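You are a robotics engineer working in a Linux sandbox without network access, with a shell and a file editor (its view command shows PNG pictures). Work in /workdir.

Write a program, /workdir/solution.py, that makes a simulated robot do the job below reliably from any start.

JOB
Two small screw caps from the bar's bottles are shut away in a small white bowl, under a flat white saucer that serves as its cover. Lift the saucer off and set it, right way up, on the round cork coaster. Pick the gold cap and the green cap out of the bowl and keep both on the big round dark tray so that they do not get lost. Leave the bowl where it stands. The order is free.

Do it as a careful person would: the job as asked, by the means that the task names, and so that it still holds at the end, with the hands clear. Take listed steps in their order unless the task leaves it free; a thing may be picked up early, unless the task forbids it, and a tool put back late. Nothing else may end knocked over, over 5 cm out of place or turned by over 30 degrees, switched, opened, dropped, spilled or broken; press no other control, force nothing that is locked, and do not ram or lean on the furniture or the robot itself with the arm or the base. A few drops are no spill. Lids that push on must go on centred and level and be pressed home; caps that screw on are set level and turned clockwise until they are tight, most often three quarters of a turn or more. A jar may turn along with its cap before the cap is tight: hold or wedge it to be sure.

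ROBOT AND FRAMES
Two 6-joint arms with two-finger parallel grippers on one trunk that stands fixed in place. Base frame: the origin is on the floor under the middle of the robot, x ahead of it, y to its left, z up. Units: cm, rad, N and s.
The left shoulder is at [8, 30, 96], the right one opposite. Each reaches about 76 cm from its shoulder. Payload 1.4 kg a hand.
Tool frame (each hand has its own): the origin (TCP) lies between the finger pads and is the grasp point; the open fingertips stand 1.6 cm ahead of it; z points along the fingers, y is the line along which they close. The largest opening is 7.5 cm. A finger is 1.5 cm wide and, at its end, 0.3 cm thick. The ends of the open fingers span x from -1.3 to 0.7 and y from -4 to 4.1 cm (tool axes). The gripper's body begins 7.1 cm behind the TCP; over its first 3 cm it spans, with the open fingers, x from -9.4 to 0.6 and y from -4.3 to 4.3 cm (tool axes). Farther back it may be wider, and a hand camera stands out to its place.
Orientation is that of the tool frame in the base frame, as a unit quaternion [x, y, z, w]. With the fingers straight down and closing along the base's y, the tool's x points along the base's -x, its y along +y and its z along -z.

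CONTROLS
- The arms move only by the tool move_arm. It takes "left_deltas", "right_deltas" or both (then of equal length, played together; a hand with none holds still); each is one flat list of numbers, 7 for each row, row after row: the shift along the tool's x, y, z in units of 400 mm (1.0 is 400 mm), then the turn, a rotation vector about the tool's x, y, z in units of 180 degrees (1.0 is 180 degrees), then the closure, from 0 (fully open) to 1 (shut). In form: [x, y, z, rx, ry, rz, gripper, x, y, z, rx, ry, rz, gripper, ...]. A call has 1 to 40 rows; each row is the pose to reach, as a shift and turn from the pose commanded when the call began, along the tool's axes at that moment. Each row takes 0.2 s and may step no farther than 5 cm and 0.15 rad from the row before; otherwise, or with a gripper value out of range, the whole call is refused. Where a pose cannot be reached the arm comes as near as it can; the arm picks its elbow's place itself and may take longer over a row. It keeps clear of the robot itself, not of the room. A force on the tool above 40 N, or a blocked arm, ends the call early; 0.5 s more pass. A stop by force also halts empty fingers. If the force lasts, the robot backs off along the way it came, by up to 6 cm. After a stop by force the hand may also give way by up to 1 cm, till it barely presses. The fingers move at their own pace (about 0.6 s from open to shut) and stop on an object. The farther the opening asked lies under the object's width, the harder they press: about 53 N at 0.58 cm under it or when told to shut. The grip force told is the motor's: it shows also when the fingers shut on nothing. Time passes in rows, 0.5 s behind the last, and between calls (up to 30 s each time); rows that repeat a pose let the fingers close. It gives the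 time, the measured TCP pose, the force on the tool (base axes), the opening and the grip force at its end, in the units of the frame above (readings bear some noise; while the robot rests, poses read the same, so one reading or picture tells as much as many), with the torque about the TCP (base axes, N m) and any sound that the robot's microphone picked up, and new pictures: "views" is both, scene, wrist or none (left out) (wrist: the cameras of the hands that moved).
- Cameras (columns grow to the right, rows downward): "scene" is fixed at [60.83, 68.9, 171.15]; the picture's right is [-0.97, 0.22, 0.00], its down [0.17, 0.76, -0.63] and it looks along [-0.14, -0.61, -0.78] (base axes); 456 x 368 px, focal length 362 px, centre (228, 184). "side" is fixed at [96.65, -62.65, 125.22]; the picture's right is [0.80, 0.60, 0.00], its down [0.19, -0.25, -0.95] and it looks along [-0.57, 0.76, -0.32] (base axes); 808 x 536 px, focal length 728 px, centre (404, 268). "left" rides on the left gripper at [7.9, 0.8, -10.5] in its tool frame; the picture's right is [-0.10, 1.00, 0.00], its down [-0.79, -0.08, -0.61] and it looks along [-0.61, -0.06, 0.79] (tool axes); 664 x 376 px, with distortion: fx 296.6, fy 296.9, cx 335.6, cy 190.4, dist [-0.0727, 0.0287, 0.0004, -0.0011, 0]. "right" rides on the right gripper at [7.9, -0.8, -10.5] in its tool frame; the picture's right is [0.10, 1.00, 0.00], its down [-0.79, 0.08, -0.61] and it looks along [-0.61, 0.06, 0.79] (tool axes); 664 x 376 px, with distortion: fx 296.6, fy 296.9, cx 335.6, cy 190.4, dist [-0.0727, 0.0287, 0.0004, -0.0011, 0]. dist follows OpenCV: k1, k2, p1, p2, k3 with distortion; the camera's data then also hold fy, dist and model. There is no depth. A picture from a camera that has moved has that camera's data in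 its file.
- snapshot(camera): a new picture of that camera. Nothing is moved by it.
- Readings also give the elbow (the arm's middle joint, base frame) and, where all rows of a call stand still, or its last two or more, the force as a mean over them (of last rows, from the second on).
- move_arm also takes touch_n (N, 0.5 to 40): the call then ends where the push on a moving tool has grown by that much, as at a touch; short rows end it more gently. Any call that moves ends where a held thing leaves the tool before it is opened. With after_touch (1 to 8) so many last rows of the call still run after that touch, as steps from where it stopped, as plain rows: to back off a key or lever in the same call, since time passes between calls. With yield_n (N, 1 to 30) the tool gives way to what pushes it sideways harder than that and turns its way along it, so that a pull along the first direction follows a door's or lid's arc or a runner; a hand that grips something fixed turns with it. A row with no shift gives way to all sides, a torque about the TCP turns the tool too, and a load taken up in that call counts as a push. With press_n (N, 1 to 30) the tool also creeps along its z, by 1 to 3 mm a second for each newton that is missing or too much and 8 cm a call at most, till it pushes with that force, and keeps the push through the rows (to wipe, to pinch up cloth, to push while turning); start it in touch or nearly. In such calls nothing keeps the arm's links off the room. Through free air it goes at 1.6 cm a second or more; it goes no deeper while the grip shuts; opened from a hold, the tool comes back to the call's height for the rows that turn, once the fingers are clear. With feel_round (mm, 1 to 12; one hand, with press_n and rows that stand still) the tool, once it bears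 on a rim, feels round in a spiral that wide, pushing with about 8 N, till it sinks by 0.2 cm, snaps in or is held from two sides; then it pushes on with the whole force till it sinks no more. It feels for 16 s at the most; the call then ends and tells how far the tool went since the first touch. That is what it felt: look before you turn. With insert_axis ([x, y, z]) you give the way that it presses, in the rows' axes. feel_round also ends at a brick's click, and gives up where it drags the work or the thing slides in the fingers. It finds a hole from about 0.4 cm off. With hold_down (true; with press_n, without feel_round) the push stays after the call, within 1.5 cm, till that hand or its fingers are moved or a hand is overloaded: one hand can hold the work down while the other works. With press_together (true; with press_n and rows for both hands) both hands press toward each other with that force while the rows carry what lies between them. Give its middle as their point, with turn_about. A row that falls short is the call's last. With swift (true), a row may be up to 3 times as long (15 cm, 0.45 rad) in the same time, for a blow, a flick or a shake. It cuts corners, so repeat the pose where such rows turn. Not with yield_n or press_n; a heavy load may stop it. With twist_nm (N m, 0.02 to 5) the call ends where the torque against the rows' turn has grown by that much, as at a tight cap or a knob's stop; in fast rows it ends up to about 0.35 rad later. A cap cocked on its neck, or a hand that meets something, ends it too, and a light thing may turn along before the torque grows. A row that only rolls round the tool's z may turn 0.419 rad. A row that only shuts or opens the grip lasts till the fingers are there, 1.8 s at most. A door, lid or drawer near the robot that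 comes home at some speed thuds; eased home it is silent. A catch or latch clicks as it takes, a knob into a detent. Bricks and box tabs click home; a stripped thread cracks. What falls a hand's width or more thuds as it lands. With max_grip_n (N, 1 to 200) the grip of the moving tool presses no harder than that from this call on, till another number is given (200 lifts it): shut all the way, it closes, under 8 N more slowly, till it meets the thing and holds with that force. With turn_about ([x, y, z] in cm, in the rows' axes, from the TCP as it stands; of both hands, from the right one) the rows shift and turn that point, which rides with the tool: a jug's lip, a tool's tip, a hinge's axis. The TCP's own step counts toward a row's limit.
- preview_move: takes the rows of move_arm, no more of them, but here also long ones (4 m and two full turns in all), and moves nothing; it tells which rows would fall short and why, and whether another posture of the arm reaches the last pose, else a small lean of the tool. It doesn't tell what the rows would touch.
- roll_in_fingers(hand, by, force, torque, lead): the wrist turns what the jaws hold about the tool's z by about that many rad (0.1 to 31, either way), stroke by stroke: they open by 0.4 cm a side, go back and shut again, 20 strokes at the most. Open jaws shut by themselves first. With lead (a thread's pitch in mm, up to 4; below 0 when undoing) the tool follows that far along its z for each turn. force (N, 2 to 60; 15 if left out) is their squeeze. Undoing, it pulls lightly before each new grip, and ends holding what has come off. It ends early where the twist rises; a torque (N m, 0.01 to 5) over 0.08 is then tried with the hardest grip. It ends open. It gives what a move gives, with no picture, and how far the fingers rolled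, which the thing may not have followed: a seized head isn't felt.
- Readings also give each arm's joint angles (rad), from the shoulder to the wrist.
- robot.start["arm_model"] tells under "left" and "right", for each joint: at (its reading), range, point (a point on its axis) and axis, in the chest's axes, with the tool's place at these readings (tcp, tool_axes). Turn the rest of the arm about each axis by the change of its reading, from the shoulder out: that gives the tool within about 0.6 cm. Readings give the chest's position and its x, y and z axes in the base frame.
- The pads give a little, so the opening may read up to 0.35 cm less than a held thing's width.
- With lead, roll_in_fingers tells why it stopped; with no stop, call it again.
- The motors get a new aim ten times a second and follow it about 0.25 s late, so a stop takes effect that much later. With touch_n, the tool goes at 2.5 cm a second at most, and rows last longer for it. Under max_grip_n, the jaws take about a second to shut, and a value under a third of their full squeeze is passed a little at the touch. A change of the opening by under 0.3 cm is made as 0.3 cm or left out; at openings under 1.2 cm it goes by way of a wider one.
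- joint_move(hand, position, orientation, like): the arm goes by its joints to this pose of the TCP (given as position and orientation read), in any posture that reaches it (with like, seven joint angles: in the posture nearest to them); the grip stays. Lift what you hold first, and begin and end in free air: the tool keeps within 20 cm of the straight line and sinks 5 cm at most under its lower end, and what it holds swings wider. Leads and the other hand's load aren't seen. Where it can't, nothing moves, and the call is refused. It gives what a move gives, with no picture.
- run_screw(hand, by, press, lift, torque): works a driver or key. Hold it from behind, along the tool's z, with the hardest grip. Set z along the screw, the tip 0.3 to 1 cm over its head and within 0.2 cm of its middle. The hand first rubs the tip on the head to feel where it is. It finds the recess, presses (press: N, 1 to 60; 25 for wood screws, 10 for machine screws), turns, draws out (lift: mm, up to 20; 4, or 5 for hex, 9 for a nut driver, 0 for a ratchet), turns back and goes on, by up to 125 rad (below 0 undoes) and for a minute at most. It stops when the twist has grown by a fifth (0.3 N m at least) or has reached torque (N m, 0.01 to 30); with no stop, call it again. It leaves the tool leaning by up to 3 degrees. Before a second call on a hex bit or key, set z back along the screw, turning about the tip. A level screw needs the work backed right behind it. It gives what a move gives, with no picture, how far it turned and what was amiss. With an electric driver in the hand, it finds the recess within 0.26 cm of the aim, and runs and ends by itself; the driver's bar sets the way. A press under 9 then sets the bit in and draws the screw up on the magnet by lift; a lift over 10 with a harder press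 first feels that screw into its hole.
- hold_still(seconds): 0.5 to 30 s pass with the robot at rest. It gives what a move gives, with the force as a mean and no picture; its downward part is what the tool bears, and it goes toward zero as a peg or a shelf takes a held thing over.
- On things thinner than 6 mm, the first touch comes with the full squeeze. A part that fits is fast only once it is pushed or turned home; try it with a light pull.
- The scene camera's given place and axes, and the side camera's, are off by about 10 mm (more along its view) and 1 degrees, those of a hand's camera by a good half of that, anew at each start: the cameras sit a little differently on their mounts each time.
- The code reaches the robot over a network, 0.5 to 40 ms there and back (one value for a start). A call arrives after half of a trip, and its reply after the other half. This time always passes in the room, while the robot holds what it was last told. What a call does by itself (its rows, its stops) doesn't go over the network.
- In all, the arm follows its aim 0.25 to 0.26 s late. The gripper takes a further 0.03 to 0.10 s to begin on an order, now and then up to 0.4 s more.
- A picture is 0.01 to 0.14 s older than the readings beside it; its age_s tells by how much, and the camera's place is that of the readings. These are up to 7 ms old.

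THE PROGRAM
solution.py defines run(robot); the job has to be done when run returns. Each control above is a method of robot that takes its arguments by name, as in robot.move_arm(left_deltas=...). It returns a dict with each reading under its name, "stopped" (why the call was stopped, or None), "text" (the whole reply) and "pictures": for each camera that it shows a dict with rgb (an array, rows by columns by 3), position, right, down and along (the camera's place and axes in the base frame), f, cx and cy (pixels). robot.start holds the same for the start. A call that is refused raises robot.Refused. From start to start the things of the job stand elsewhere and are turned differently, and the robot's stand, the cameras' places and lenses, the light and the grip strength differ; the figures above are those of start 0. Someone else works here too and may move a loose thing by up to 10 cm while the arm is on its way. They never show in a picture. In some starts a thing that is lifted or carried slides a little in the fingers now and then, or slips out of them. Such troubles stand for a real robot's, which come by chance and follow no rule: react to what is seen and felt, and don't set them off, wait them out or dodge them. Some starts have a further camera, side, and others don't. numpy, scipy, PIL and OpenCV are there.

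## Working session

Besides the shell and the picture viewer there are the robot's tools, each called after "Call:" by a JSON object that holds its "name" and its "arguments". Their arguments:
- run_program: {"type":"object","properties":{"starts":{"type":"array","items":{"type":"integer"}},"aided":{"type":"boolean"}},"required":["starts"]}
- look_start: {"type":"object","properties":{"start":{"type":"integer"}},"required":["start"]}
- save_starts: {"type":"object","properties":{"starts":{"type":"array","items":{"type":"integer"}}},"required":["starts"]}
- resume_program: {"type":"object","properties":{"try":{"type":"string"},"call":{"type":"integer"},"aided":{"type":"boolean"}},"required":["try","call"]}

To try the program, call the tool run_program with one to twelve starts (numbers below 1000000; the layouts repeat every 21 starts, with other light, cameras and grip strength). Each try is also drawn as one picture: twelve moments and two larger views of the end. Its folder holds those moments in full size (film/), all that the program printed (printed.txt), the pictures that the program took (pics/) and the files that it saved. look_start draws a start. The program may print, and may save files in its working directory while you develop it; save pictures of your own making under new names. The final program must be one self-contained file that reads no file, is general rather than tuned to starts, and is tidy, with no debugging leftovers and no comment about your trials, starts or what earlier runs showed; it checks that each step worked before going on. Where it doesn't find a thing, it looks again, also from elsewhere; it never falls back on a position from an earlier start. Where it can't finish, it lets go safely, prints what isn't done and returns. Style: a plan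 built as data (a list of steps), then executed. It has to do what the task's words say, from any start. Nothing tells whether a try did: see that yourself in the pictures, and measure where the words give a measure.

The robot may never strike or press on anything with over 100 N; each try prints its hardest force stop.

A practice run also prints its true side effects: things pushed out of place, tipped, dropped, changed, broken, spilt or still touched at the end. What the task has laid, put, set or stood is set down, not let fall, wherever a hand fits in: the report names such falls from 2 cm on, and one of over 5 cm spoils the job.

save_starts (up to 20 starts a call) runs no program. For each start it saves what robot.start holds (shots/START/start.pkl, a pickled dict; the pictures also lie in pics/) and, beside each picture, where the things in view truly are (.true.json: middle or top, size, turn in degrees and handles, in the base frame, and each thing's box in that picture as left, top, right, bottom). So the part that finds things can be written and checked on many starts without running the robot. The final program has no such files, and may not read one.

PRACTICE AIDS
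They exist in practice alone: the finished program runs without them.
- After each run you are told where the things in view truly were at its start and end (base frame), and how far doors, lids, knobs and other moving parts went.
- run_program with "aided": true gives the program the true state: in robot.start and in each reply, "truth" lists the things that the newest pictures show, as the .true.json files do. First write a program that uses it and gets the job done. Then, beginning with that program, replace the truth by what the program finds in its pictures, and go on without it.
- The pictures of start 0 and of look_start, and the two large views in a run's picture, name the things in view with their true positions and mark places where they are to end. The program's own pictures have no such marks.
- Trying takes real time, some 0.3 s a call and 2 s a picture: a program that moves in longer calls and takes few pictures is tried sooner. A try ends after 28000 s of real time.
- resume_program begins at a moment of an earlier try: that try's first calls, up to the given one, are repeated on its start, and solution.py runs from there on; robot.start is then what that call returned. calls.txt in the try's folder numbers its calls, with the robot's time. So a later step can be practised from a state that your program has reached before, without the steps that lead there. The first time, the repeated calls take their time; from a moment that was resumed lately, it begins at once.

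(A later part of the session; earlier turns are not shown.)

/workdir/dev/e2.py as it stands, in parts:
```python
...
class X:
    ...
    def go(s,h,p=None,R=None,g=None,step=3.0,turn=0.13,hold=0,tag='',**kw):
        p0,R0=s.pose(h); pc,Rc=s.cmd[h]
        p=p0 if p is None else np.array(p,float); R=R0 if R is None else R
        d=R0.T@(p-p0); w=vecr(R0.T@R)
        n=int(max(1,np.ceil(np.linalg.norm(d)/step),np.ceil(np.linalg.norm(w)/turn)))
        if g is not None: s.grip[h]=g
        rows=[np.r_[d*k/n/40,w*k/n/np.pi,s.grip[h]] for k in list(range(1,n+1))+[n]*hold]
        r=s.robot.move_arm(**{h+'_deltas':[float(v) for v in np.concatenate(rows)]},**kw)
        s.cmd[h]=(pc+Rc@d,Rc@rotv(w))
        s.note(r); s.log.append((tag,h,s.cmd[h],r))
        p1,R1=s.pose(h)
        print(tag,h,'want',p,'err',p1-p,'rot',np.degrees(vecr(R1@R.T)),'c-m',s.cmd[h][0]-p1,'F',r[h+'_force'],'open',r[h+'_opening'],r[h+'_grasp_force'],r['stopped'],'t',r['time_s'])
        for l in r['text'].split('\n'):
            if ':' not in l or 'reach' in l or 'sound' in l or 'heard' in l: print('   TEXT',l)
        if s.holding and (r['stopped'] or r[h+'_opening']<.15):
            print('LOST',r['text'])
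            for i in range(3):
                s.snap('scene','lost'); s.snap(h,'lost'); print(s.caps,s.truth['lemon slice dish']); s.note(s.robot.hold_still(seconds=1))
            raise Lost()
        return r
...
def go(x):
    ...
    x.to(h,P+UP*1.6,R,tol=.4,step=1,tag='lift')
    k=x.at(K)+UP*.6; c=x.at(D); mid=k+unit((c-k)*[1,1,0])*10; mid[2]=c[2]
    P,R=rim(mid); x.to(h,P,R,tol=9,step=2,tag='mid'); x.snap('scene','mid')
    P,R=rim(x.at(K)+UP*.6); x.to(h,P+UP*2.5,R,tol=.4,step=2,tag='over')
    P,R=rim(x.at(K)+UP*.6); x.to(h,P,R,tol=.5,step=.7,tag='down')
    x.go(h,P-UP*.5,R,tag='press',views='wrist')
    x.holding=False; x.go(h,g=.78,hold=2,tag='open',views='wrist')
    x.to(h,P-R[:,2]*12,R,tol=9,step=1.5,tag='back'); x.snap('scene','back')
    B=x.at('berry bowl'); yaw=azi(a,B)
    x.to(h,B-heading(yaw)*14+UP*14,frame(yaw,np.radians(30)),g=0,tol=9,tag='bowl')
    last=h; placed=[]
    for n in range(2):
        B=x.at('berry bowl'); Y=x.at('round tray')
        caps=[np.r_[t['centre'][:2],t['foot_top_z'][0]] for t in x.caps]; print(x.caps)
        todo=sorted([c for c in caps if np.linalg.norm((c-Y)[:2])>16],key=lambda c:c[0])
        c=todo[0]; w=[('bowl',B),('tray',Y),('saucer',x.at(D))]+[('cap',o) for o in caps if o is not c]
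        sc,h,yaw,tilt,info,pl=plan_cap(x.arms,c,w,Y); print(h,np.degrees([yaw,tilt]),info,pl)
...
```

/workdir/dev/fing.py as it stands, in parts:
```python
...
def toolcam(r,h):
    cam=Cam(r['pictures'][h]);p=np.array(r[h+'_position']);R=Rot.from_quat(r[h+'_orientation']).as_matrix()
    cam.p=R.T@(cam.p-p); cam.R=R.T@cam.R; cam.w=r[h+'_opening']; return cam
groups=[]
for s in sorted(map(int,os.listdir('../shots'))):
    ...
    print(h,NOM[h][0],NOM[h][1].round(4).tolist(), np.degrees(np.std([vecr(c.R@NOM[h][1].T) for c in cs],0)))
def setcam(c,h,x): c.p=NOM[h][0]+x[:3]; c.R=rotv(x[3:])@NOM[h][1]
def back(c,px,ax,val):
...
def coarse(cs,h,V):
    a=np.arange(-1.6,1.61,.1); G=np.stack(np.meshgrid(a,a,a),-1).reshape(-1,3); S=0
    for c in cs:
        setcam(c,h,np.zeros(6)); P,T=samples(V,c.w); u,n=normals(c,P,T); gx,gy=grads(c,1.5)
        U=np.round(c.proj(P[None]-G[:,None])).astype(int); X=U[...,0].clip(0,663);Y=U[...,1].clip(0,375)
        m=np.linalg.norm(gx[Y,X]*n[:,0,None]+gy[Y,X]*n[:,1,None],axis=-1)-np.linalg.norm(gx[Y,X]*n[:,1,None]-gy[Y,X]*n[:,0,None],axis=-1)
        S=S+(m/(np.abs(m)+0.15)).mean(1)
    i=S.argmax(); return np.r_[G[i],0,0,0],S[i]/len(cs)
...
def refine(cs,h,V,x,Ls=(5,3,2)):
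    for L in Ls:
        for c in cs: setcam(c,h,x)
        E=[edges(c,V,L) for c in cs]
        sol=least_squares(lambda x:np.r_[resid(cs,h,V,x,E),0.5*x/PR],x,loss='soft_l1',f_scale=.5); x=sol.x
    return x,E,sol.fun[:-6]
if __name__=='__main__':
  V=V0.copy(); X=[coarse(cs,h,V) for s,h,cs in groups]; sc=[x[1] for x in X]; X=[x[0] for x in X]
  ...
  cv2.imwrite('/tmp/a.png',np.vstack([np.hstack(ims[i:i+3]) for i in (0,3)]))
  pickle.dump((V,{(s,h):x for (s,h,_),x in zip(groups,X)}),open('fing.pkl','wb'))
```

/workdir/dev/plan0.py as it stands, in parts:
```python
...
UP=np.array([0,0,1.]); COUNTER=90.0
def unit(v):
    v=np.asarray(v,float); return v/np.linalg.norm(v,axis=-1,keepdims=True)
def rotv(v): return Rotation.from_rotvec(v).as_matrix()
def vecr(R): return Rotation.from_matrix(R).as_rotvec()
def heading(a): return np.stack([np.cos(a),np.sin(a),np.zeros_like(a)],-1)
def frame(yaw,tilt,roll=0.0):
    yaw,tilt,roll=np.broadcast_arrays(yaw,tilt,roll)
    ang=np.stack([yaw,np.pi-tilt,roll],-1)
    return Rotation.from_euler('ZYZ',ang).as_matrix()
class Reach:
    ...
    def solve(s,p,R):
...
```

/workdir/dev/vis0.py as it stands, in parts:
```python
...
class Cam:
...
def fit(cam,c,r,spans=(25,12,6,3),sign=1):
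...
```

View /workdir/runs/004_start9/film.png

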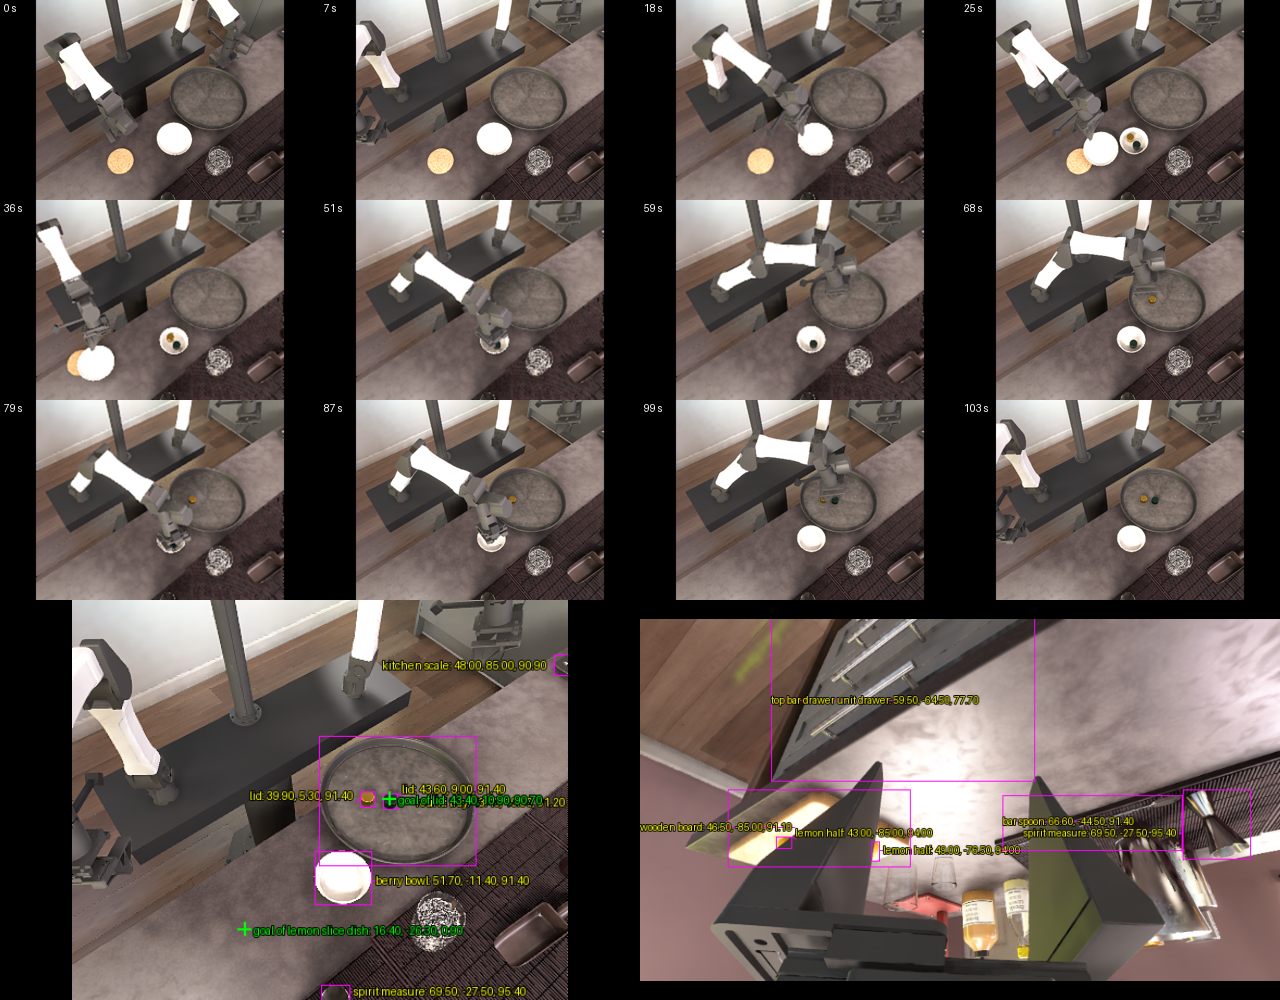

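```bash
cd /workdir/dev; cat > an1.py <<'E'
import sys,pickle
src=open('fing.py').read()
exec(src[:src.index('groups=[]')]); 
NOM={'left':(np.array([7.93,.78,-10.56]),np.array([[-0.0979, -0.787, -0.6092], [0.9952, -0.0775, -0.0598], [-0.0001, -0.6121, 0.7908]])),'right':(np.array([7.94,-.76,-10.47]),np.array([[0.0977, -0.7871, -0.609], [0.9952, 0.0771, 0.0599], [-0.0001, -0.612, 0.7909]]))}
exec(src[src.index('def setcam'):src.index("if __name__")])
V=pickle.load(open('fing.pkl','rb'))[0]
import plan0
def tool(r,h): return np.array(r[h+'_position']),Rot.from_quat(r[h+'_orientation']).as_matrix()
for run in sys.argv[1:]:
    log=pickle.load(open(f'../runs/{run}/log.pkl','rb')); print('=====',run)
    for h in('left','right'):
        L=[(t,r) for t,_,_,r in log if h in r.get('pictures',{})]
        if len(L)<3: continue
        cs=[toolcam(r,h) for t,r in L if r[h+'_opening']>7][:4]
        x,sc=coarse(cs,h,V); x,E,res=refine(cs,h,V,x); print(h,'mount',x*[1,1,1,57,57,57],np.mean(abs(res)<.7))
        for t,r in L:
            if t=='start': continue
            p,R=tool(r,h); cam=Cam(r['pictures'][h]); c0=toolcam(r,h)
            R=cam.R@NOM[h][1].T; p=cam.p-R@NOM[h][0]
            cam.p=p+R@(NOM[h][0]+x[:3]); cam.R=R@rotv(x[3:])@NOM[h][1]
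            T={th['name']:th for th in r['truth']}
            if t[0]=='c' or t=='bowl':
                if 'berry bowl' not in T or t in('cover','cdown','cback','c0'): continue
                th=T['berry bowl']; c=np.array(th['centre'])+[0,0,1.45]; rad=5.5
            else:
                if 'lemon slice dish' not in T or r[h+'_opening']>2.9 and r[h+'_opening']<3.1: continue
                th=T['lemon slice dish']; c=np.array(th['centre'])+[0,0,.85]; rad=6.72
            try: f,e,q,u=fit(cam,c,rad)
            except Exception as ex: print(t,'fail'); continue
            n=unit([f[3],f[4],1]); Rc=rotv(np.cross(n,UP))
            print(f'{t:7s}',th['tilt'],'c err',f[:3]-c,'n',np.degrees(f[3:5]),'q %.2f'%q,'TCP read-true',p-(c+Rc@(p-f[:3])) if th['tilt']==0 else '', 'in tool',R.T@(f[:3]-p),R.T@n)
E
python3 an1.py 004_start9 004_start6 004_start14
```

```text
===== 004_start9
right mount [-0.19  0.2   0.11  0.18 -0.32 -0.58] 0.7702265372168284
survey  0 c err [ 0.61 -0.39  0.76] n [-4.28  2.94] q 0.97 TCP read-true [-0.49  0.36  0.53] in tool [-7.06  9.65 19.07] [-0.34  0.06 -0.94]
s12     0 c err [1.03 2.41 0.21] n [-0.15 -2.39] q 0.65 TCP read-true [ 1.    2.   -0.13] in tool [-1.96 -7.64 16.54] [ 0.04 -0.53 -0.85]
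s4      0 c err [ 0.39  2.15 -0.18] n [ -7.6 -12.2] q 0.44 TCP read-true [-0.2   1.2  -2.29] in tool [-1.78 -6.31  8.57] [ 0.15 -0.38 -0.91]
s0      0 c err [-0.52  0.84  0.96] n [ 6.61 -5.12] q 0.50 TCP read-true [-0.58  0.88  1.32] in tool [-0.92 -5.64  3.53] [ 0.13 -0.63 -0.77]
shut    2 c err [0.29 2.28 0.06] n [-0.62 -9.29] q 0.41 TCP read-true  in tool [-1.2  -5.48  5.41] [ 0.15 -0.54 -0.83]
lift    1 c err [-0.92 -2.15  2.73] n [12.89  3.89] q 0.39 TCP read-true  in tool [ 2.35 -4.7   1.54] [ 0.02 -0.73 -0.69]
mid     5 c err [0.03 0.61 1.51] n [0.51 2.3 ] q 0.88 TCP read-true  in tool [-0.31 -5.5   3.4 ] [-0.03 -0.51 -0.86]
over    2 c err [0.44 0.91 0.5 ] n [ 3.32 -3.6 ] q 0.34 TCP read-true  in tool [-1.07 -5.17  4.71] [ 0.06 -0.6  -0.79]
down    2 c err [0.05 0.54 0.36] n [ 1.43 -2.89] q 0.44 TCP read-true  in tool [-0.98 -5.15  4.48] [ 0.04 -0.62 -0.78]
press   2 c err [-0.46  0.13  1.18] n [-4.18  3.78] q 0.88 TCP read-true  in tool [-0.33 -5.49  3.5 ] [-0.03 -0.52 -0.86]
open    6 c err [-0.33  0.07  1.13] n [-1.47  8.87] q 0.81 TCP read-true  in tool [-0.57 -6.08  3.76] [-0.13 -0.52 -0.84]
back    104 c err [ 627.22 -796.52 5817.52] n [18.1  25.37] q 0.63 TCP read-true  in tool [-25.49 128.53 252.11] [-0.45 -0.44 -0.78]
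bowl    0 c err [0.39 0.3  1.94] n [-4.81  1.29] q 0.92 TCP read-true [-0.46  0.53  0.97] in tool [-7.94  0.43 15.74] [-0.44  0.05 -0.9 ]
c9      0 c err [0.34 0.84 1.65] n [-5.06  1.64] q 0.98 TCP read-true [-0.34  1.06  0.86] in tool [-5.39  0.44 10.94] [-0.37  0.04 -0.93]
c6      0 c err [0.21 0.7  1.32] n [-4.84  1.77] q 0.90 TCP read-true [-0.18  0.84  0.86] in tool [-3.51  0.76  6.66] [-0.36  0.03 -0.93]
c3      0 c err [0.12 0.85 1.1 ] n [-5.04  1.29] q 0.88 TCP read-true [-0.04  0.89  0.8 ] in tool [-2.68  0.89  3.21] [-0.36  0.03 -0.93]
clift   0 c err [-0.01  0.91  1.1 ] n [-5.08  1.83] q 0.95 TCP read-true [-0.23  0.99  0.92] in tool [-1.18  0.7   3.3 ] [-0.36  0.03 -0.93]
c9      0 c err [0.25 0.52 1.72] n [-4.74  1.68] q 1.00 TCP read-true [-0.37  0.73  1.26] in tool [-0.52  0.66  9.26] [-0.51  0.02 -0.86]
c6      0 c err [0.07 0.57 1.25] n [-4.68  1.92] q 0.99 TCP read-true [-0.3   0.72  1.17] in tool [1.58 0.7  4.39] [-0.52  0.02 -0.85]
c3      0 c err [-0.15  0.67  1.05] n [-4.74  2.1 ] q 0.97 TCP read-true [-0.27  0.73  1.12] in tool [1.38 0.68 0.92] [-0.51  0.02 -0.86]
clift   0 c err [-0.07  0.7   1.04] n [-4.65  2.11] q 0.96 TCP read-true [-0.31  0.81  1.17] in tool [2.66 0.86 1.82] [-0.53  0.03 -0.85]
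===== 004_start6
right mount [-0.32  0.41 -0.39  0.48 -0.44 -0.12] 0.8594771241830066
survey  0 c err [ 1.16 -0.91  0.87] n [-2.41  0.02] q 0.97 TCP read-true [ 0.51 -0.9  -0.07] in tool [-17.26  11.71  24.13] [-0.37  0.   -0.93]
s12     0 c err [0.26 0.14 1.19] n [-2.25 -1.16] q 0.92 TCP read-true [-0.12 -0.05  0.59] in tool [-0.13 -6.29 15.46] [ 0.   -0.53 -0.85]
s4      0 c err [ 0.1  -0.05  0.97] n [-2.32 -1.22] q 0.93 TCP read-true [-0.01 -0.1   0.58] in tool [ 0.03 -5.89  6.95] [ 0.   -0.52 -0.85]
s0      0 c err [0.02 0.05 0.85] n [-2.48 -1.69] q 0.85 TCP read-true [0.05 0.07 0.51] in tool [-0.12 -5.73  3.09] [ 0.01 -0.52 -0.85]
shut    9 c err [0.17 0.16 0.73] n [5.64 1.87] q 0.76 TCP read-true  in tool [-0.22 -4.71  4.35] [ 0.   -0.7  -0.71]
lift    10 c err [-0.01  0.16  0.47] n [7.72 2.3 ] q 0.74 TCP read-true  in tool [-0.2  -4.79  4.19] [ 0.01 -0.68 -0.73]
mid     9 c err [ 0.12 -0.15  0.52] n [6.2 1.6] q 0.82 TCP read-true  in tool [-0.49 -5.01  3.83] [ 0.03 -0.62 -0.79]
over    12 c err [0.28 0.07 0.6 ] n [ 9.1  -1.92] q 0.82 TCP read-true  in tool [-0.68 -4.87  4.32] [ 0.02 -0.67 -0.74]
down    8 c err [ 0.05 -0.58  0.29] n [ 5.29 -1.78] q 0.81 TCP read-true  in tool [-0.69 -4.94  4.27] [ 0.02 -0.66 -0.75]
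press   6 c err [-0.08 -0.45  0.25] n [ 4.3  -0.64] q 0.80 TCP read-true  in tool [-0.69 -4.95  4.16] [ 0.01 -0.65 -0.76]
open    3 c err [-0.09 -0.45  0.34] n [-1.22  3.23] q 0.80 TCP read-true  in tool [-1.   -5.84  3.87] [-0.05 -0.54 -0.84]
back    4 c err [ 0.05 -0.43  0.84] n [-2.06  4.78] q 0.92 TCP read-true  in tool [-0.58 -7.08  7.81] [-0.07 -0.32 -0.95]
bowl    0 c err [ 0.48 -0.21  1.13] n [-2.66 -0.36] q 0.91 TCP read-true [-0.04 -0.28  0.48] in tool [-6.62 -0.3  16.83] [-0.48  0.01 -0.88]
c9      0 c err [ 0.44 -0.26  0.55] n [-1.76 -0.32] q 0.96 TCP read-true [ 0.19 -0.31  0.34] in tool [-1.1   0.01 13.07] [-0.73  0.01 -0.68]
c6      0 c err [0.24 0.11 0.55] n [-1.83 -0.47] q 0.96 TCP read-true [0.08 0.07 0.4 ] in tool [-0.78 -0.14  8.36] [-0.72  0.04 -0.69]
c3      0 c err [0.11 0.28 0.6 ] n [-1.9  -0.52] q 0.81 TCP read-true [0.06 0.26 0.49] in tool [-2.23  0.21  4.73] [-0.72  0.03 -0.69]
clift   0 c err [0.22 0.03 0.73] n [-2.2  -0.62] q 0.94 TCP read-true [0.12 0.   0.7 ] in tool [0.55 0.92 3.17] [-0.73  0.02 -0.69]
c9      0 c err [0.16 0.25 1.14] n [-3.06 -0.72] q 0.99 TCP read-true [-0.31  0.14  0.89] in tool [3.24 0.68 9.55] [-0.72 -0.01 -0.69]
c6      0 c err [0.13 0.27 0.94] n [-3.22 -0.5 ] q 0.99 TCP read-true [-0.13  0.23  0.9 ] in tool [2.92 0.65 3.51] [-0.71 -0.03 -0.7 ]
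c3      0 c err [-0.05  0.47  0.83] n [-3.27 -0.42] q 0.88 TCP read-true [-0.14  0.46  0.87] in tool [1.95 0.95 0.14] [-0.71 -0.02 -0.71]
clift   0 c err [0.02 0.44 0.86] n [-3.28 -0.45] q 0.89 TCP read-true [-0.12  0.42  0.94] in tool [2.98 0.34 0.53] [-0.71 -0.02 -0.7 ]
===== 004_start14
right mount [-0.96  0.19  1.36  0.01 -0.44 -0.09] 0.7907949790794979
survey  0 c err [-0.15  0.44  0.25] n [ 0.69 -2.77] q 0.93 TCP read-true [ 0.04 -0.3  -0.24] in tool [-12.07   9.97  22.05] [-0.41 -0.05 -0.91]
s12     0 c err [-0.41  0.35 -0.32] n [ 1.51 -2.78] q 0.93 TCP read-true [-0.15 -0.14 -0.29] in tool [-0.75 -5.54 15.61] [ 0.06 -0.54 -0.84]
s4      0 c err [-0.15  0.03 -0.41] n [ 1.32 -2.82] q 0.91 TCP read-true [-0.06 -0.16 -0.4 ] in tool [ 0.1  -5.11  8.09] [ 0.05 -0.55 -0.83]
s0      0 c err [ 0.09 -0.2  -0.5 ] n [ 1.1  -3.33] q 0.85 TCP read-true [ 0.11 -0.24 -0.53] in tool [ 0.19 -5.03  4.31] [ 0.06 -0.55 -0.83]
shut    1 c err [ 0.02 -0.22 -0.4 ] n [ 0.46 -2.23] q 0.84 TCP read-true  in tool [ 0.01 -5.32  4.25] [ 0.04 -0.55 -0.83]
lost    0 c err [ 0.94 -0.58 -0.25] n [ 7.73 -4.25] q 0.55 TCP read-true [ 1.16 -0.71  0.58] in tool [ 0.88 -5.23  6.07] [ 0.12 -0.63 -0.77]
lost    0 c err [ 0.07 -0.03 -0.4 ] n [ 1.88 -3.42] q 0.83 TCP read-true [ 0.14 -0.16 -0.36] in tool [ 0.01 -4.68  5.9 ] [ 0.07 -0.56 -0.83]
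lost    0 c err [ 0.88 -0.43 -0.36] n [ 6.82 -4.67] q 0.47 TCP read-true [ 1.11 -0.58  0.31] in tool [ 0.71 -5.17  6.18] [ 0.12 -0.61 -0.78]
```

```bash
cd /workdir/dev; cat > an2.py <<'E'
from plan0 import *
import pickle,sys
np.set_printoptions(precision=1,suppress=True,linewidth=200)
for run in sys.argv[1:]:
    log=pickle.load(open(f'../runs/{run}/log.pkl','rb')); st=log[0][3]; print('==',run)
    a=Reach(st['arm_model']['right'],np.array(st['chest position'])); prev=None
    n=0
    for t,h,cmd,r in log:
        if h!='right' or cmd is None: continue
        qc=a.solve(*cmd)[1]; qm=a.solve(np.array(r['right_position']),Rotation.from_quat(r['right_orientation']).as_matrix())[1]
        if prev is not None and (n<7 or t[:2] in('c9','c6','c3','bo','co','cl','pa')): print(f'{t:8s} dcmd',1000*(qc-prev),' cmd-meas',1000*(qc-qm),'q',qm.round(2).tolist())
        prev=qc; n+=1
E
python3 an2.py 004_start9 004_start6 | cut -c1-170
```

```text
== 004_start9
park     dcmd [-803.8  -79.1 -127.7 -141.9   -0.8 -191.8]  cmd-meas [-2.1  2.3 -3.6 -4.7  2.2 -1. ] q [-0.61, -0.02, 1.51, 1.29, 0.0, -0.0]
survey   dcmd [ 800.9  269.7 -466.4  148.9   -5.4   -2.6]  cmd-meas [  1.9   9.8 -15.7  12.8   1.3  -8.8] q [0.19, 0.25, 1.06, 1.42, -0.0, 0.01]
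s12      dcmd [  351.4  -362.6   772.5  -585.6   -78.7 -1446.8]  cmd-meas [  5.6  -9.1   8.4 -12.    1.4  -2.1] q [0.53, -0.1, 1.81, 0.86, -0.08, -1.45]
s4       dcmd [ -14.7  170.3   99.7 -290.7    6.9  -10.2]  cmd-meas [-1.1 12.4  2.9 -5.1  1.  -3.5] q [0.53, 0.05, 1.91, 0.56, -0.07, -1.46]
s4+      dcmd [-7.  18.6 -1.9  6.2 -0.6 -1.8]  cmd-meas [-2.3  9.5 -0.8  2.4  4.  -2.3] q [0.52, 0.07, 1.92, 0.56, -0.08, -1.46]
s0       dcmd [  -9.3  107.8    6.1 -113.6    7.6   -5.5]  cmd-meas [-6.1 21.8  0.3  2.7 11.6 -4. ] q [0.51, 0.17, 1.92, 0.45, -0.08, -1.46]
bowl     dcmd [ 391.7  618.6 -684.  -131.5   95.8 1296.9]  cmd-meas [  5.9   8.4 -15.9   3.9   2.1   5.6] q [0.37, 0.05, 1.56, 1.0, -0.0, -0.0]
c9       dcmd [ 113.1  298.1 -278.7   93.2 -188.5  405.6]  cmd-meas [  2.5   9.2 -13.3  12.6  -2.2   4.7] q [0.49, 0.35, 1.28, 1.09, -0.18, 0.4]
c6       dcmd [-43.3 137.3 -66.8 -65.7  11.4 -37.7]  cmd-meas [ -1.8  14.3 -18.2   5.3   3.9  -2.6] q [0.45, 0.48, 1.22, 1.03, -0.18, 0.37]
c3       dcmd [-19.5  71.5  12.9 -93.9  12.6 -21.2]  cmd-meas [ 1.3 10.5 -9.  -2.8 -0.4 -2.1] q [0.43, 0.55, 1.22, 0.94, -0.16, 0.35]
clift    dcmd [ 12.8 -37.6 -83.2 127.6   1.9  12.6]  cmd-meas [ 1.7 -6.7 -7.7 12.1 -4.5  5.3] q [0.42, 0.6, 1.21, 0.99, -0.17, 0.35]
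clift+   dcmd [  8.5 -38.8 -26.8 -16.1   3.9   4.1]  cmd-meas [  3.5 -14.2 -17.4   7.3   0.3   6.4] q [0.43, 0.57, 1.19, 0.98, -0.17, 0.35]
clift+   dcmd [ 1.6 -8.6 -7.9 -5.5  5.2  1.3]  cmd-meas [  6.2 -15.2 -13.8  -1.4  -1.    6.8] q [0.43, 0.56, 1.18, 0.98, -0.16, 0.35]
cover    dcmd [ 414.9  333.6 -564.1  195.8  152.8 -355.4]  cmd-meas [ 2.5  8.9 -0.2  6.8  7.8 -5. ] q [0.85, 0.87, 0.6, 1.17, -0.02, 0.01]
cover+   dcmd [ -3.9   2.6  53.9 -11.2  20.3  -6.4]  cmd-meas [  0.3  -4.4  41.2 -15.5   4.6  -8.7] q [0.84, 0.89, 0.62, 1.18, 0.0, 0.0]
cover+   dcmd [ -2.3 -10.9  36.5 -20.   -3.   -3.6]  cmd-meas [ -1.5 -13.4  13.5 -12.4   3.1  -8.3] q [0.84, 0.89, 0.68, 1.15, 0.0, -0.0]
cover+   dcmd [ -1.9 -11.6 -22.6   0.6  -1.    0.5]  cmd-meas [ -1.2 -19.8   3.1 -10.9   0.1  -4.3] q [0.84, 0.88, 0.67, 1.15, 0.0, -0.0]
cover+   dcmd [  0.4  -6.1 -11.    1.7  -3.3   3.9]  cmd-meas [ -2.9 -12.   -6.6  -3.   -0.3   0.8] q [0.84, 0.87, 0.67, 1.15, 0.0, -0.01]
c9       dcmd [-313.  -280.9  322.3 -176.6 -369.2  594.2]  cmd-meas [-5.1 -8.4 -5.4 -0.9 -5.9  4. ] q [0.53, 0.35, 1.32, 0.96, -0.38, 0.59]
c6       dcmd [-60.7 126.3 -48.  -98.3  25.3 -48.8]  cmd-meas [ -5.   14.  -14.2   0.5   3.3  -3.1] q [0.47, 0.46, 1.28, 0.86, -0.36, 0.55]
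c6+      dcmd [ 1.1 22.5 -8.1  1.   7.9 -6.7]  cmd-meas [ -4.   16.2 -19.1   8.2   7.6  -4.2] q [0.47, 0.48, 1.28, 0.85, -0.36, 0.54]
c3       dcmd [-22.4  61.6  25.3 -89.2  16.2 -22.5]  cmd-meas [-2.4 14.2 -0.5 -5.   0.9 -3.8] q [0.45, 0.54, 1.28, 0.78, -0.34, 0.52]
c3+      dcmd [  0.8  -1.7  18.6 -13.9  -6.3  -0.2]  cmd-meas [-1.8 11.4 -8.1  2.6 -2.3 -2.4] q [0.45, 0.54, 1.31, 0.76, -0.34, 0.51]
c3+      dcmd [ 0.7 -2.9 -7.6  7.6 -3.1  1.5]  cmd-meas [-1.4  9.4 -7.9  3.8 -5.7 -2.9] q [0.45, 0.54, 1.3, 0.76, -0.34, 0.52]
clift    dcmd [ 13.7 -33.7 -85.8 139.4   2.4  17.7]  cmd-meas [  4.4  12.6 -11.3   7.4   1.6   8.3] q [0.43, 0.59, 1.29, 0.82, -0.33, 0.51]
clift+   dcmd [ 10.7 -42.6 -25.2 -21.2 -14.1   5.9]  cmd-meas [  5.  -20.  -12.5 -10.7  -6.8   5.1] q [0.44, 0.58, 1.26, 0.82, -0.34, 0.52]
clift+   dcmd [  1.1 -33.9   1.5 -19.4  -8.3  -3.3]  cmd-meas [  1.9  -8.5 -10.5  -5.5  -5.8  -1.1] q [0.45, 0.53, 1.26, 0.79, -0.34, 0.52]
clift+   dcmd [-3.3 12.7 -0.8  6.8  1.5 -6. ]  cmd-meas [-0.4  2.7 -9.6 -0.5 -5.7 -6.7] q [0.45, 0.53, 1.26, 0.79, -0.34, 0.52]
clift+   dcmd [-2.3 11.1  1.2  4.8 -0.  -5.6]  cmd-meas [-0.4 12.9 -7.   1.  -5.1 -8.3] q [0.45, 0.53, 1.26, 0.8, -0.34, 0.52]
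cover    dcmd [ 392.8  366.8 -584.   145.6  348.5 -513.8]  cmd-meas [ 2.7 12.3 -6.5  6.3  7.  -5.7] q [0.83, 0.9, 0.67, 0.94, -0.01, -0.0]
park     dcmd [-1463.   -733.8   569.    258.     13.     -2.6]  cmd-meas [ -5.   11.3 -14.5  12.3   5.3  -3.8] q [-0.62, -0.04, 1.53, 1.28, 0.0, 0.0]
== 004_start6
park     dcmd [-614.7 -448.5  350.  -240.7    6.6    4.4]  cmd-meas [-10.8 -12.4  12.5  -9.3  13.1  -7.8] q [-0.6, 0.01, 1.49, 1.3, -0.01, 0.01]
survey   dcmd [ 805.1  238.  -441.8  137.7    0.2   -1.1]  cmd-meas [-0.9 -6.5 21.3 -9.7  5.5 -2.6] q [0.19, 0.24, 1.04, 1.44, -0.0, 0.0]
s12      dcmd [  318.     82.7   294.6  -550.8   -57.5 -1475.5]  cmd-meas [ 1.5  9.5  8.3 -9.5  4.2  0. ] q [0.51, 0.31, 1.35, 0.89, -0.06, -1.48]
s4       dcmd [ -10.4  189.9    6.2 -191.9    4.2   -9.8]  cmd-meas [ -2.3  14.2 -15.4  -0.2   4.2  -1.6] q [0.5, 0.49, 1.38, 0.69, -0.06, -1.49]
s4+      dcmd [ -4.7   2.7 -20.4   8.    0.5  -2.2]  cmd-meas [ -2.6   9.1 -12.8   5.2   3.7  -2.7] q [0.5, 0.5, 1.36, 0.69, -0.06, -1.49]
s0       dcmd [ -4.8 100.5 -29.5 -68.3   2.1  -5. ]  cmd-meas [ -3.6  13.1 -15.7  -2.3   4.1  -5.2] q [0.5, 0.6, 1.33, 0.63, -0.05, -1.49]
bowl     dcmd [ 457.8   78.5 -405.4  174.1   39.8 1452.9]  cmd-meas [ -1.1  -2.7  14.  -10.4  -4.4   2.8] q [0.38, 0.53, 0.92, 1.15, -0.0, -0.0]
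c9       dcmd [-263.4  170.5  -34.3 -183.6  637.3 -729.3]  cmd-meas [ -3.7  15.4 -22.4  19.4   7.8  -1.7] q [0.12, 0.68, 0.92, 0.94, 0.62, -0.72]
c6       dcmd [ 62.4 122.6 -89.2 -58.4 -24.   61.6]  cmd-meas [ -0.9  -1.8  13.5 -16.2  -3.5   5.6] q [0.18, 0.82, 0.8, 0.92, 0.61, -0.67]
c3       dcmd [  28.8   32.4   71.  -133.3  -27.4   31.6]  cmd-meas [ -0.3  -2.5  26.9 -18.1  -4.4   7.8] q [0.21, 0.85, 0.85, 0.79, 0.59, -0.64]
c3+      dcmd [ 0.9 -3.1 18.  -4.3 -0.8  2.8]  cmd-meas [ 0.6 -5.1 15.  -3.4 -5.7  3.8] q [0.21, 0.85, 0.88, 0.77, 0.59, -0.63]
c3+      dcmd [  0.8  -3.  -11.3  14.3  -1.3  -4. ]  cmd-meas [  2.  -13.   13.7   1.1  -6.9   1.9] q [0.21, 0.86, 0.87, 0.78, 0.59, -0.64]
c3+      dcmd [ 1.4 -7.7 -1.7  4.8 -1.3 -1.9]  cmd-meas [  1.4 -13.5   1.   13.5  -3.5  -1.6] q [0.21, 0.85, 0.88, 0.77, 0.58, -0.63]
c3+      dcmd [ -0.6  -0.5 -12.7  12.4   3.4  -3.5]  cmd-meas [  0.2 -14.4  -8.6  15.9   0.4  -5.3] q [0.21, 0.85, 0.88, 0.78, 0.58, -0.63]
clift    dcmd [ -13.1  -17.3 -123.2  162.5    4.1   -9. ]  cmd-meas [ -6.8  21.1 -16.4  21.8 -10.4   2.4] q [0.22, 0.89, 0.85, 0.87, 0.56, -0.63]
clift+   dcmd [ -5.2 -27.6 -40.6 -39.2  20.4  -9.4]  cmd-meas [ -6.4 -14.9   2.3 -13.8  10.1  -2.1] q [0.21, 0.9, 0.79, 0.86, 0.56, -0.63]
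clift+   dcmd [ -0.3 -40.4  27.5 -40.7  21.2  -3.2]  cmd-meas [ -3.7 -24.4  12.7 -11.3   9.1  -0.7] q [0.21, 0.87, 0.81, 0.82, 0.58, -0.64]
cover    dcmd [ 624.2   56.1  -69.6 -179.8 -597.7  630.6]  cmd-meas [  4.4   2.3   7.3  -1.4 -10.4   2.7] q [0.83, 0.9, 0.74, 0.63, 0.01, -0.01]
cover+   dcmd [  3.   36.7 -24.7  19.2  -5.7   9.7]  cmd-meas [ 3.5  4.9 12.3 -7.8 -9.   8.4] q [0.83, 0.93, 0.71, 0.65, -0.0, -0.01]
c9       dcmd [-297.   -14.6 -146.3  190.6 -568.2  612.5]  cmd-meas [-2.   6.8  0.5  0.5 -4.3  3.5] q [0.54, 0.68, 0.87, 0.91, -0.57, 0.61]
c6       dcmd [ -58.6  156.6 -100.5  -60.6   30.4  -44.7]  cmd-meas [-5.6 -8.4 22.7 -7.2  6.6 -2.9] q [0.48, 0.86, 0.75, 0.86, -0.55, 0.57]
c3       dcmd [-26.5  42.1  41.7 -94.4  25.6 -26.6]  cmd-meas [ -1.2   2.   30.5 -22.4   1.1  -3.5] q [0.45, 0.89, 0.79, 0.78, -0.51, 0.54]
c3+      dcmd [  4.2  10.4   7.1 -14.8  -5.2  -0.8]  cmd-meas [ -1.    4.1  18.  -12.9   2.8  -4.5] q [0.45, 0.9, 0.8, 0.75, -0.52, 0.54]
c3+      dcmd [  0.2   1.5 -11.3   9.    1.7  -1. ]  cmd-meas [-1.3  5.9  6.8 -4.6  4.9 -6. ] q [0.46, 0.9, 0.8, 0.75, -0.52, 0.54]
c3+      dcmd [ -0.3   2.  -11.5   8.4   2.1  -1.5]  cmd-meas [-0.2  9.9 -8.5  9.   1.4 -2.9] q [0.45, 0.89, 0.81, 0.75, -0.52, 0.54]
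clift    dcmd [  17.4   -9.3 -130.9  163.1   -3.2    9.6]  cmd-meas [ 0.6 11.6 -4.8  2.5  0.4  2.2] q [0.45, 0.94, 0.72, 0.87, -0.51, 0.53]
clift+   dcmd [  6.6 -27.1   8.  -59.3  -6.5   7.4]  cmd-meas [  1.3 -19.4  21.9 -20.5  -6.3   5.2] q [0.45, 0.95, 0.7, 0.83, -0.51, 0.54]
clift+   dcmd [  0.8 -31.2  27.1 -23.2  -6.9   2.9]  cmd-meas [ -0.2 -37.9  38.8 -32.4  -5.1   5.5] q [0.45, 0.94, 0.71, 0.82, -0.52, 0.54]
clift+   dcmd [ -1.5 -18.3  16.5 -11.7   1.4   0.4]  cmd-meas [  0.2 -23.3  11.2 -11.1  -4.8   4.1] q [0.45, 0.9, 0.75, 0.79, -0.52, 0.54]
cover    dcmd [ 262.7   10.4   12.7 -161.9  513.1 -546.1]  cmd-meas [ 1.   1.5 12.3 -7.8 11.5 -8. ] q [0.71, 0.89, 0.76, 0.62, -0.02, 0.01]
cover+   dcmd [-0.2 19.1  8.9  2.2 21.6 -7. ]  cmd-meas [ 0.6 11.8 -1.7  1.3  9.3 -9.1] q [0.71, 0.9, 0.79, 0.61, 0.0, 0.0]
park     dcmd [-1340.4  -679.6   436.4   605.6    13.1   -12.8]  cmd-meas [ -5.5   6.5 -15.3  16.1   5.2  -6.9] q [-0.62, -0.02, 1.5, 1.29, -0.0, -0.0]
```

```bash
cd /workdir/dev; cat > e3.py <<'E'
import pickle
np.set_printoptions(precision=2,suppress=True,linewidth=200)
def fk(s,q):
    az,q1,q3,q4,sw,roll=q; e=heading(az); fore=q1+q3-s.bend; pitch=np.pi-q1-q3-q4
    r=s.sh[0]+s.L1*np.sin(q1)+s.L2*np.sin(fore)+s.L3*np.sin(pitch); h=s.sh[1]+s.L1*np.cos(q1)+s.L2*np.cos(fore)-s.L3*np.cos(pitch)
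    R=frame(az,pitch)@rotv([-sw,0,0])@rotv([0,0,roll])
    return s.base+e*r+UP*h-R@s.w,R
class A:
    def __init__(s,robot,h):
        s.robot=robot;s.h=h;s.r=robot.start;s.k=Reach(robot.start['arm_model'][h],np.array(robot.start['chest position']))
        s.cmd=s.pose(); s.lead=np.zeros(6); s.D=np.array([.003,.012,.014,.011,.004,.004]); s.log=[]
        print('fk check',fk(s.k,s.k.solve(*s.cmd)[1])[0]-s.cmd[0],vecr(fk(s.k,s.k.solve(*s.cmd)[1])[1]@s.cmd[1].T))
    def pose(s): return np.array(s.r[s.h+'_position']),Rotation.from_quat(s.r[s.h+'_orientation']).as_matrix()
    def go(s,p,R,step=2.5,gain=1,tag='',dither=0):
        p0,R0=s.pose(); w=vecr(R0.T@R); n=int(max(2,np.ceil(1.5*max(np.linalg.norm(p-p0)/step,np.linalg.norm(w)/.11))+1))
        q0=s.k.solve(p0,R0)[1]; qp=q0; rows=[]; pc,Rc=s.cmd
        for k in range(1,n+1):
            t=k/n; t=t*t*(3-2*t); q=s.k.solve(p0+(p-p0)*t,R0@rotv(w*t))[1]
            s.lead=np.clip(s.lead+(q-qp)/.002,-1,1); qp=q
            c=fk(s.k,q+gain*s.D*s.lead); rows.append(np.r_[Rc.T@(c[0]-pc)/40,vecr(Rc.T@c[1])/np.pi,0])
        s.r=s.robot.move_arm(**{s.h+'_deltas':np.concatenate(rows).tolist()}); s.cmd=c
        p1,R1=s.pose(); qm=s.k.solve(p1,R1)[1]; off=s.k.solve(*c)[1]-qm
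        s.log.append((tag,s.lead.copy(),q-q0,off,qm,p1-p))
        print(f'{tag:6s}',n,'err',p1-p,'%.2f'%np.linalg.norm(p1-p),'lead',s.lead.round(1),'off',(1000*off).round(0),'|',[l for l in s.r['text'].split('\n') if 'reach' in l])
def run(robot):
    L=[]
    for h,sg in(('right',-1),('left',1)):
        a=A(robot,h); p,R=a.pose(); a.go(np.r_[p[:2],101],R,tag='up')
        b=a.k.base
        for r,tilt,roll in((45,30,0),(57,42,0),(54,34,sg*90)):
            yaw=-sg*.3; u=heading(yaw); R=frame(yaw+sg*.15,np.radians(tilt),np.radians(roll)); P=b+u*r+UP*99; z=R[:,2]
            for tag,Q,st in(('far',P-z*10,2.5),('near',P-z*3,1.5),('at',P,1),('fix',P,1),('side',P+np.cross(UP,u)*.5,1),('fwd',P+u*.4,1),('dn',P-UP*.3,1),('up',P+UP*.3,1),('lift',P+UP*2.5-u,1),('swing',b+heading(yaw+sg*.3)*(r-3)+UP*101,2),('down',b+heading(yaw+sg*.3)*(r-3)+UP*98,1)):
                a.go(Q,R,st,tag=tag)
        yaw=np.radians(35*sg); a.go(b+heading(yaw)*30+UP*106,frame(yaw,.35),tag='park')
        L.append(a.log)
    # beyond reach and back
    P=b+heading(yaw)*50+UP*112; a.go(P-heading(yaw)*12,frame(yaw,.5),tag='pre')
    d=a.cmd[1].T@(heading(yaw)*16)
    r=robot.move_arm(left_deltas=np.concatenate([np.r_[d*k/8/40,0,0,0,0] for k in range(1,9)]).tolist()); print(r['text'])
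    r=robot.move_arm(left_deltas=np.concatenate([np.r_[-d*k/8/40,0,0,0,0] for k in range(1,9)]).tolist()); print(r['left_position'],a.cmd[0])
    pickle.dump(L,open('log.pkl','wb'))
E
cat plan0.py e3.py > ../solution.py
```

```text
(no output)
```

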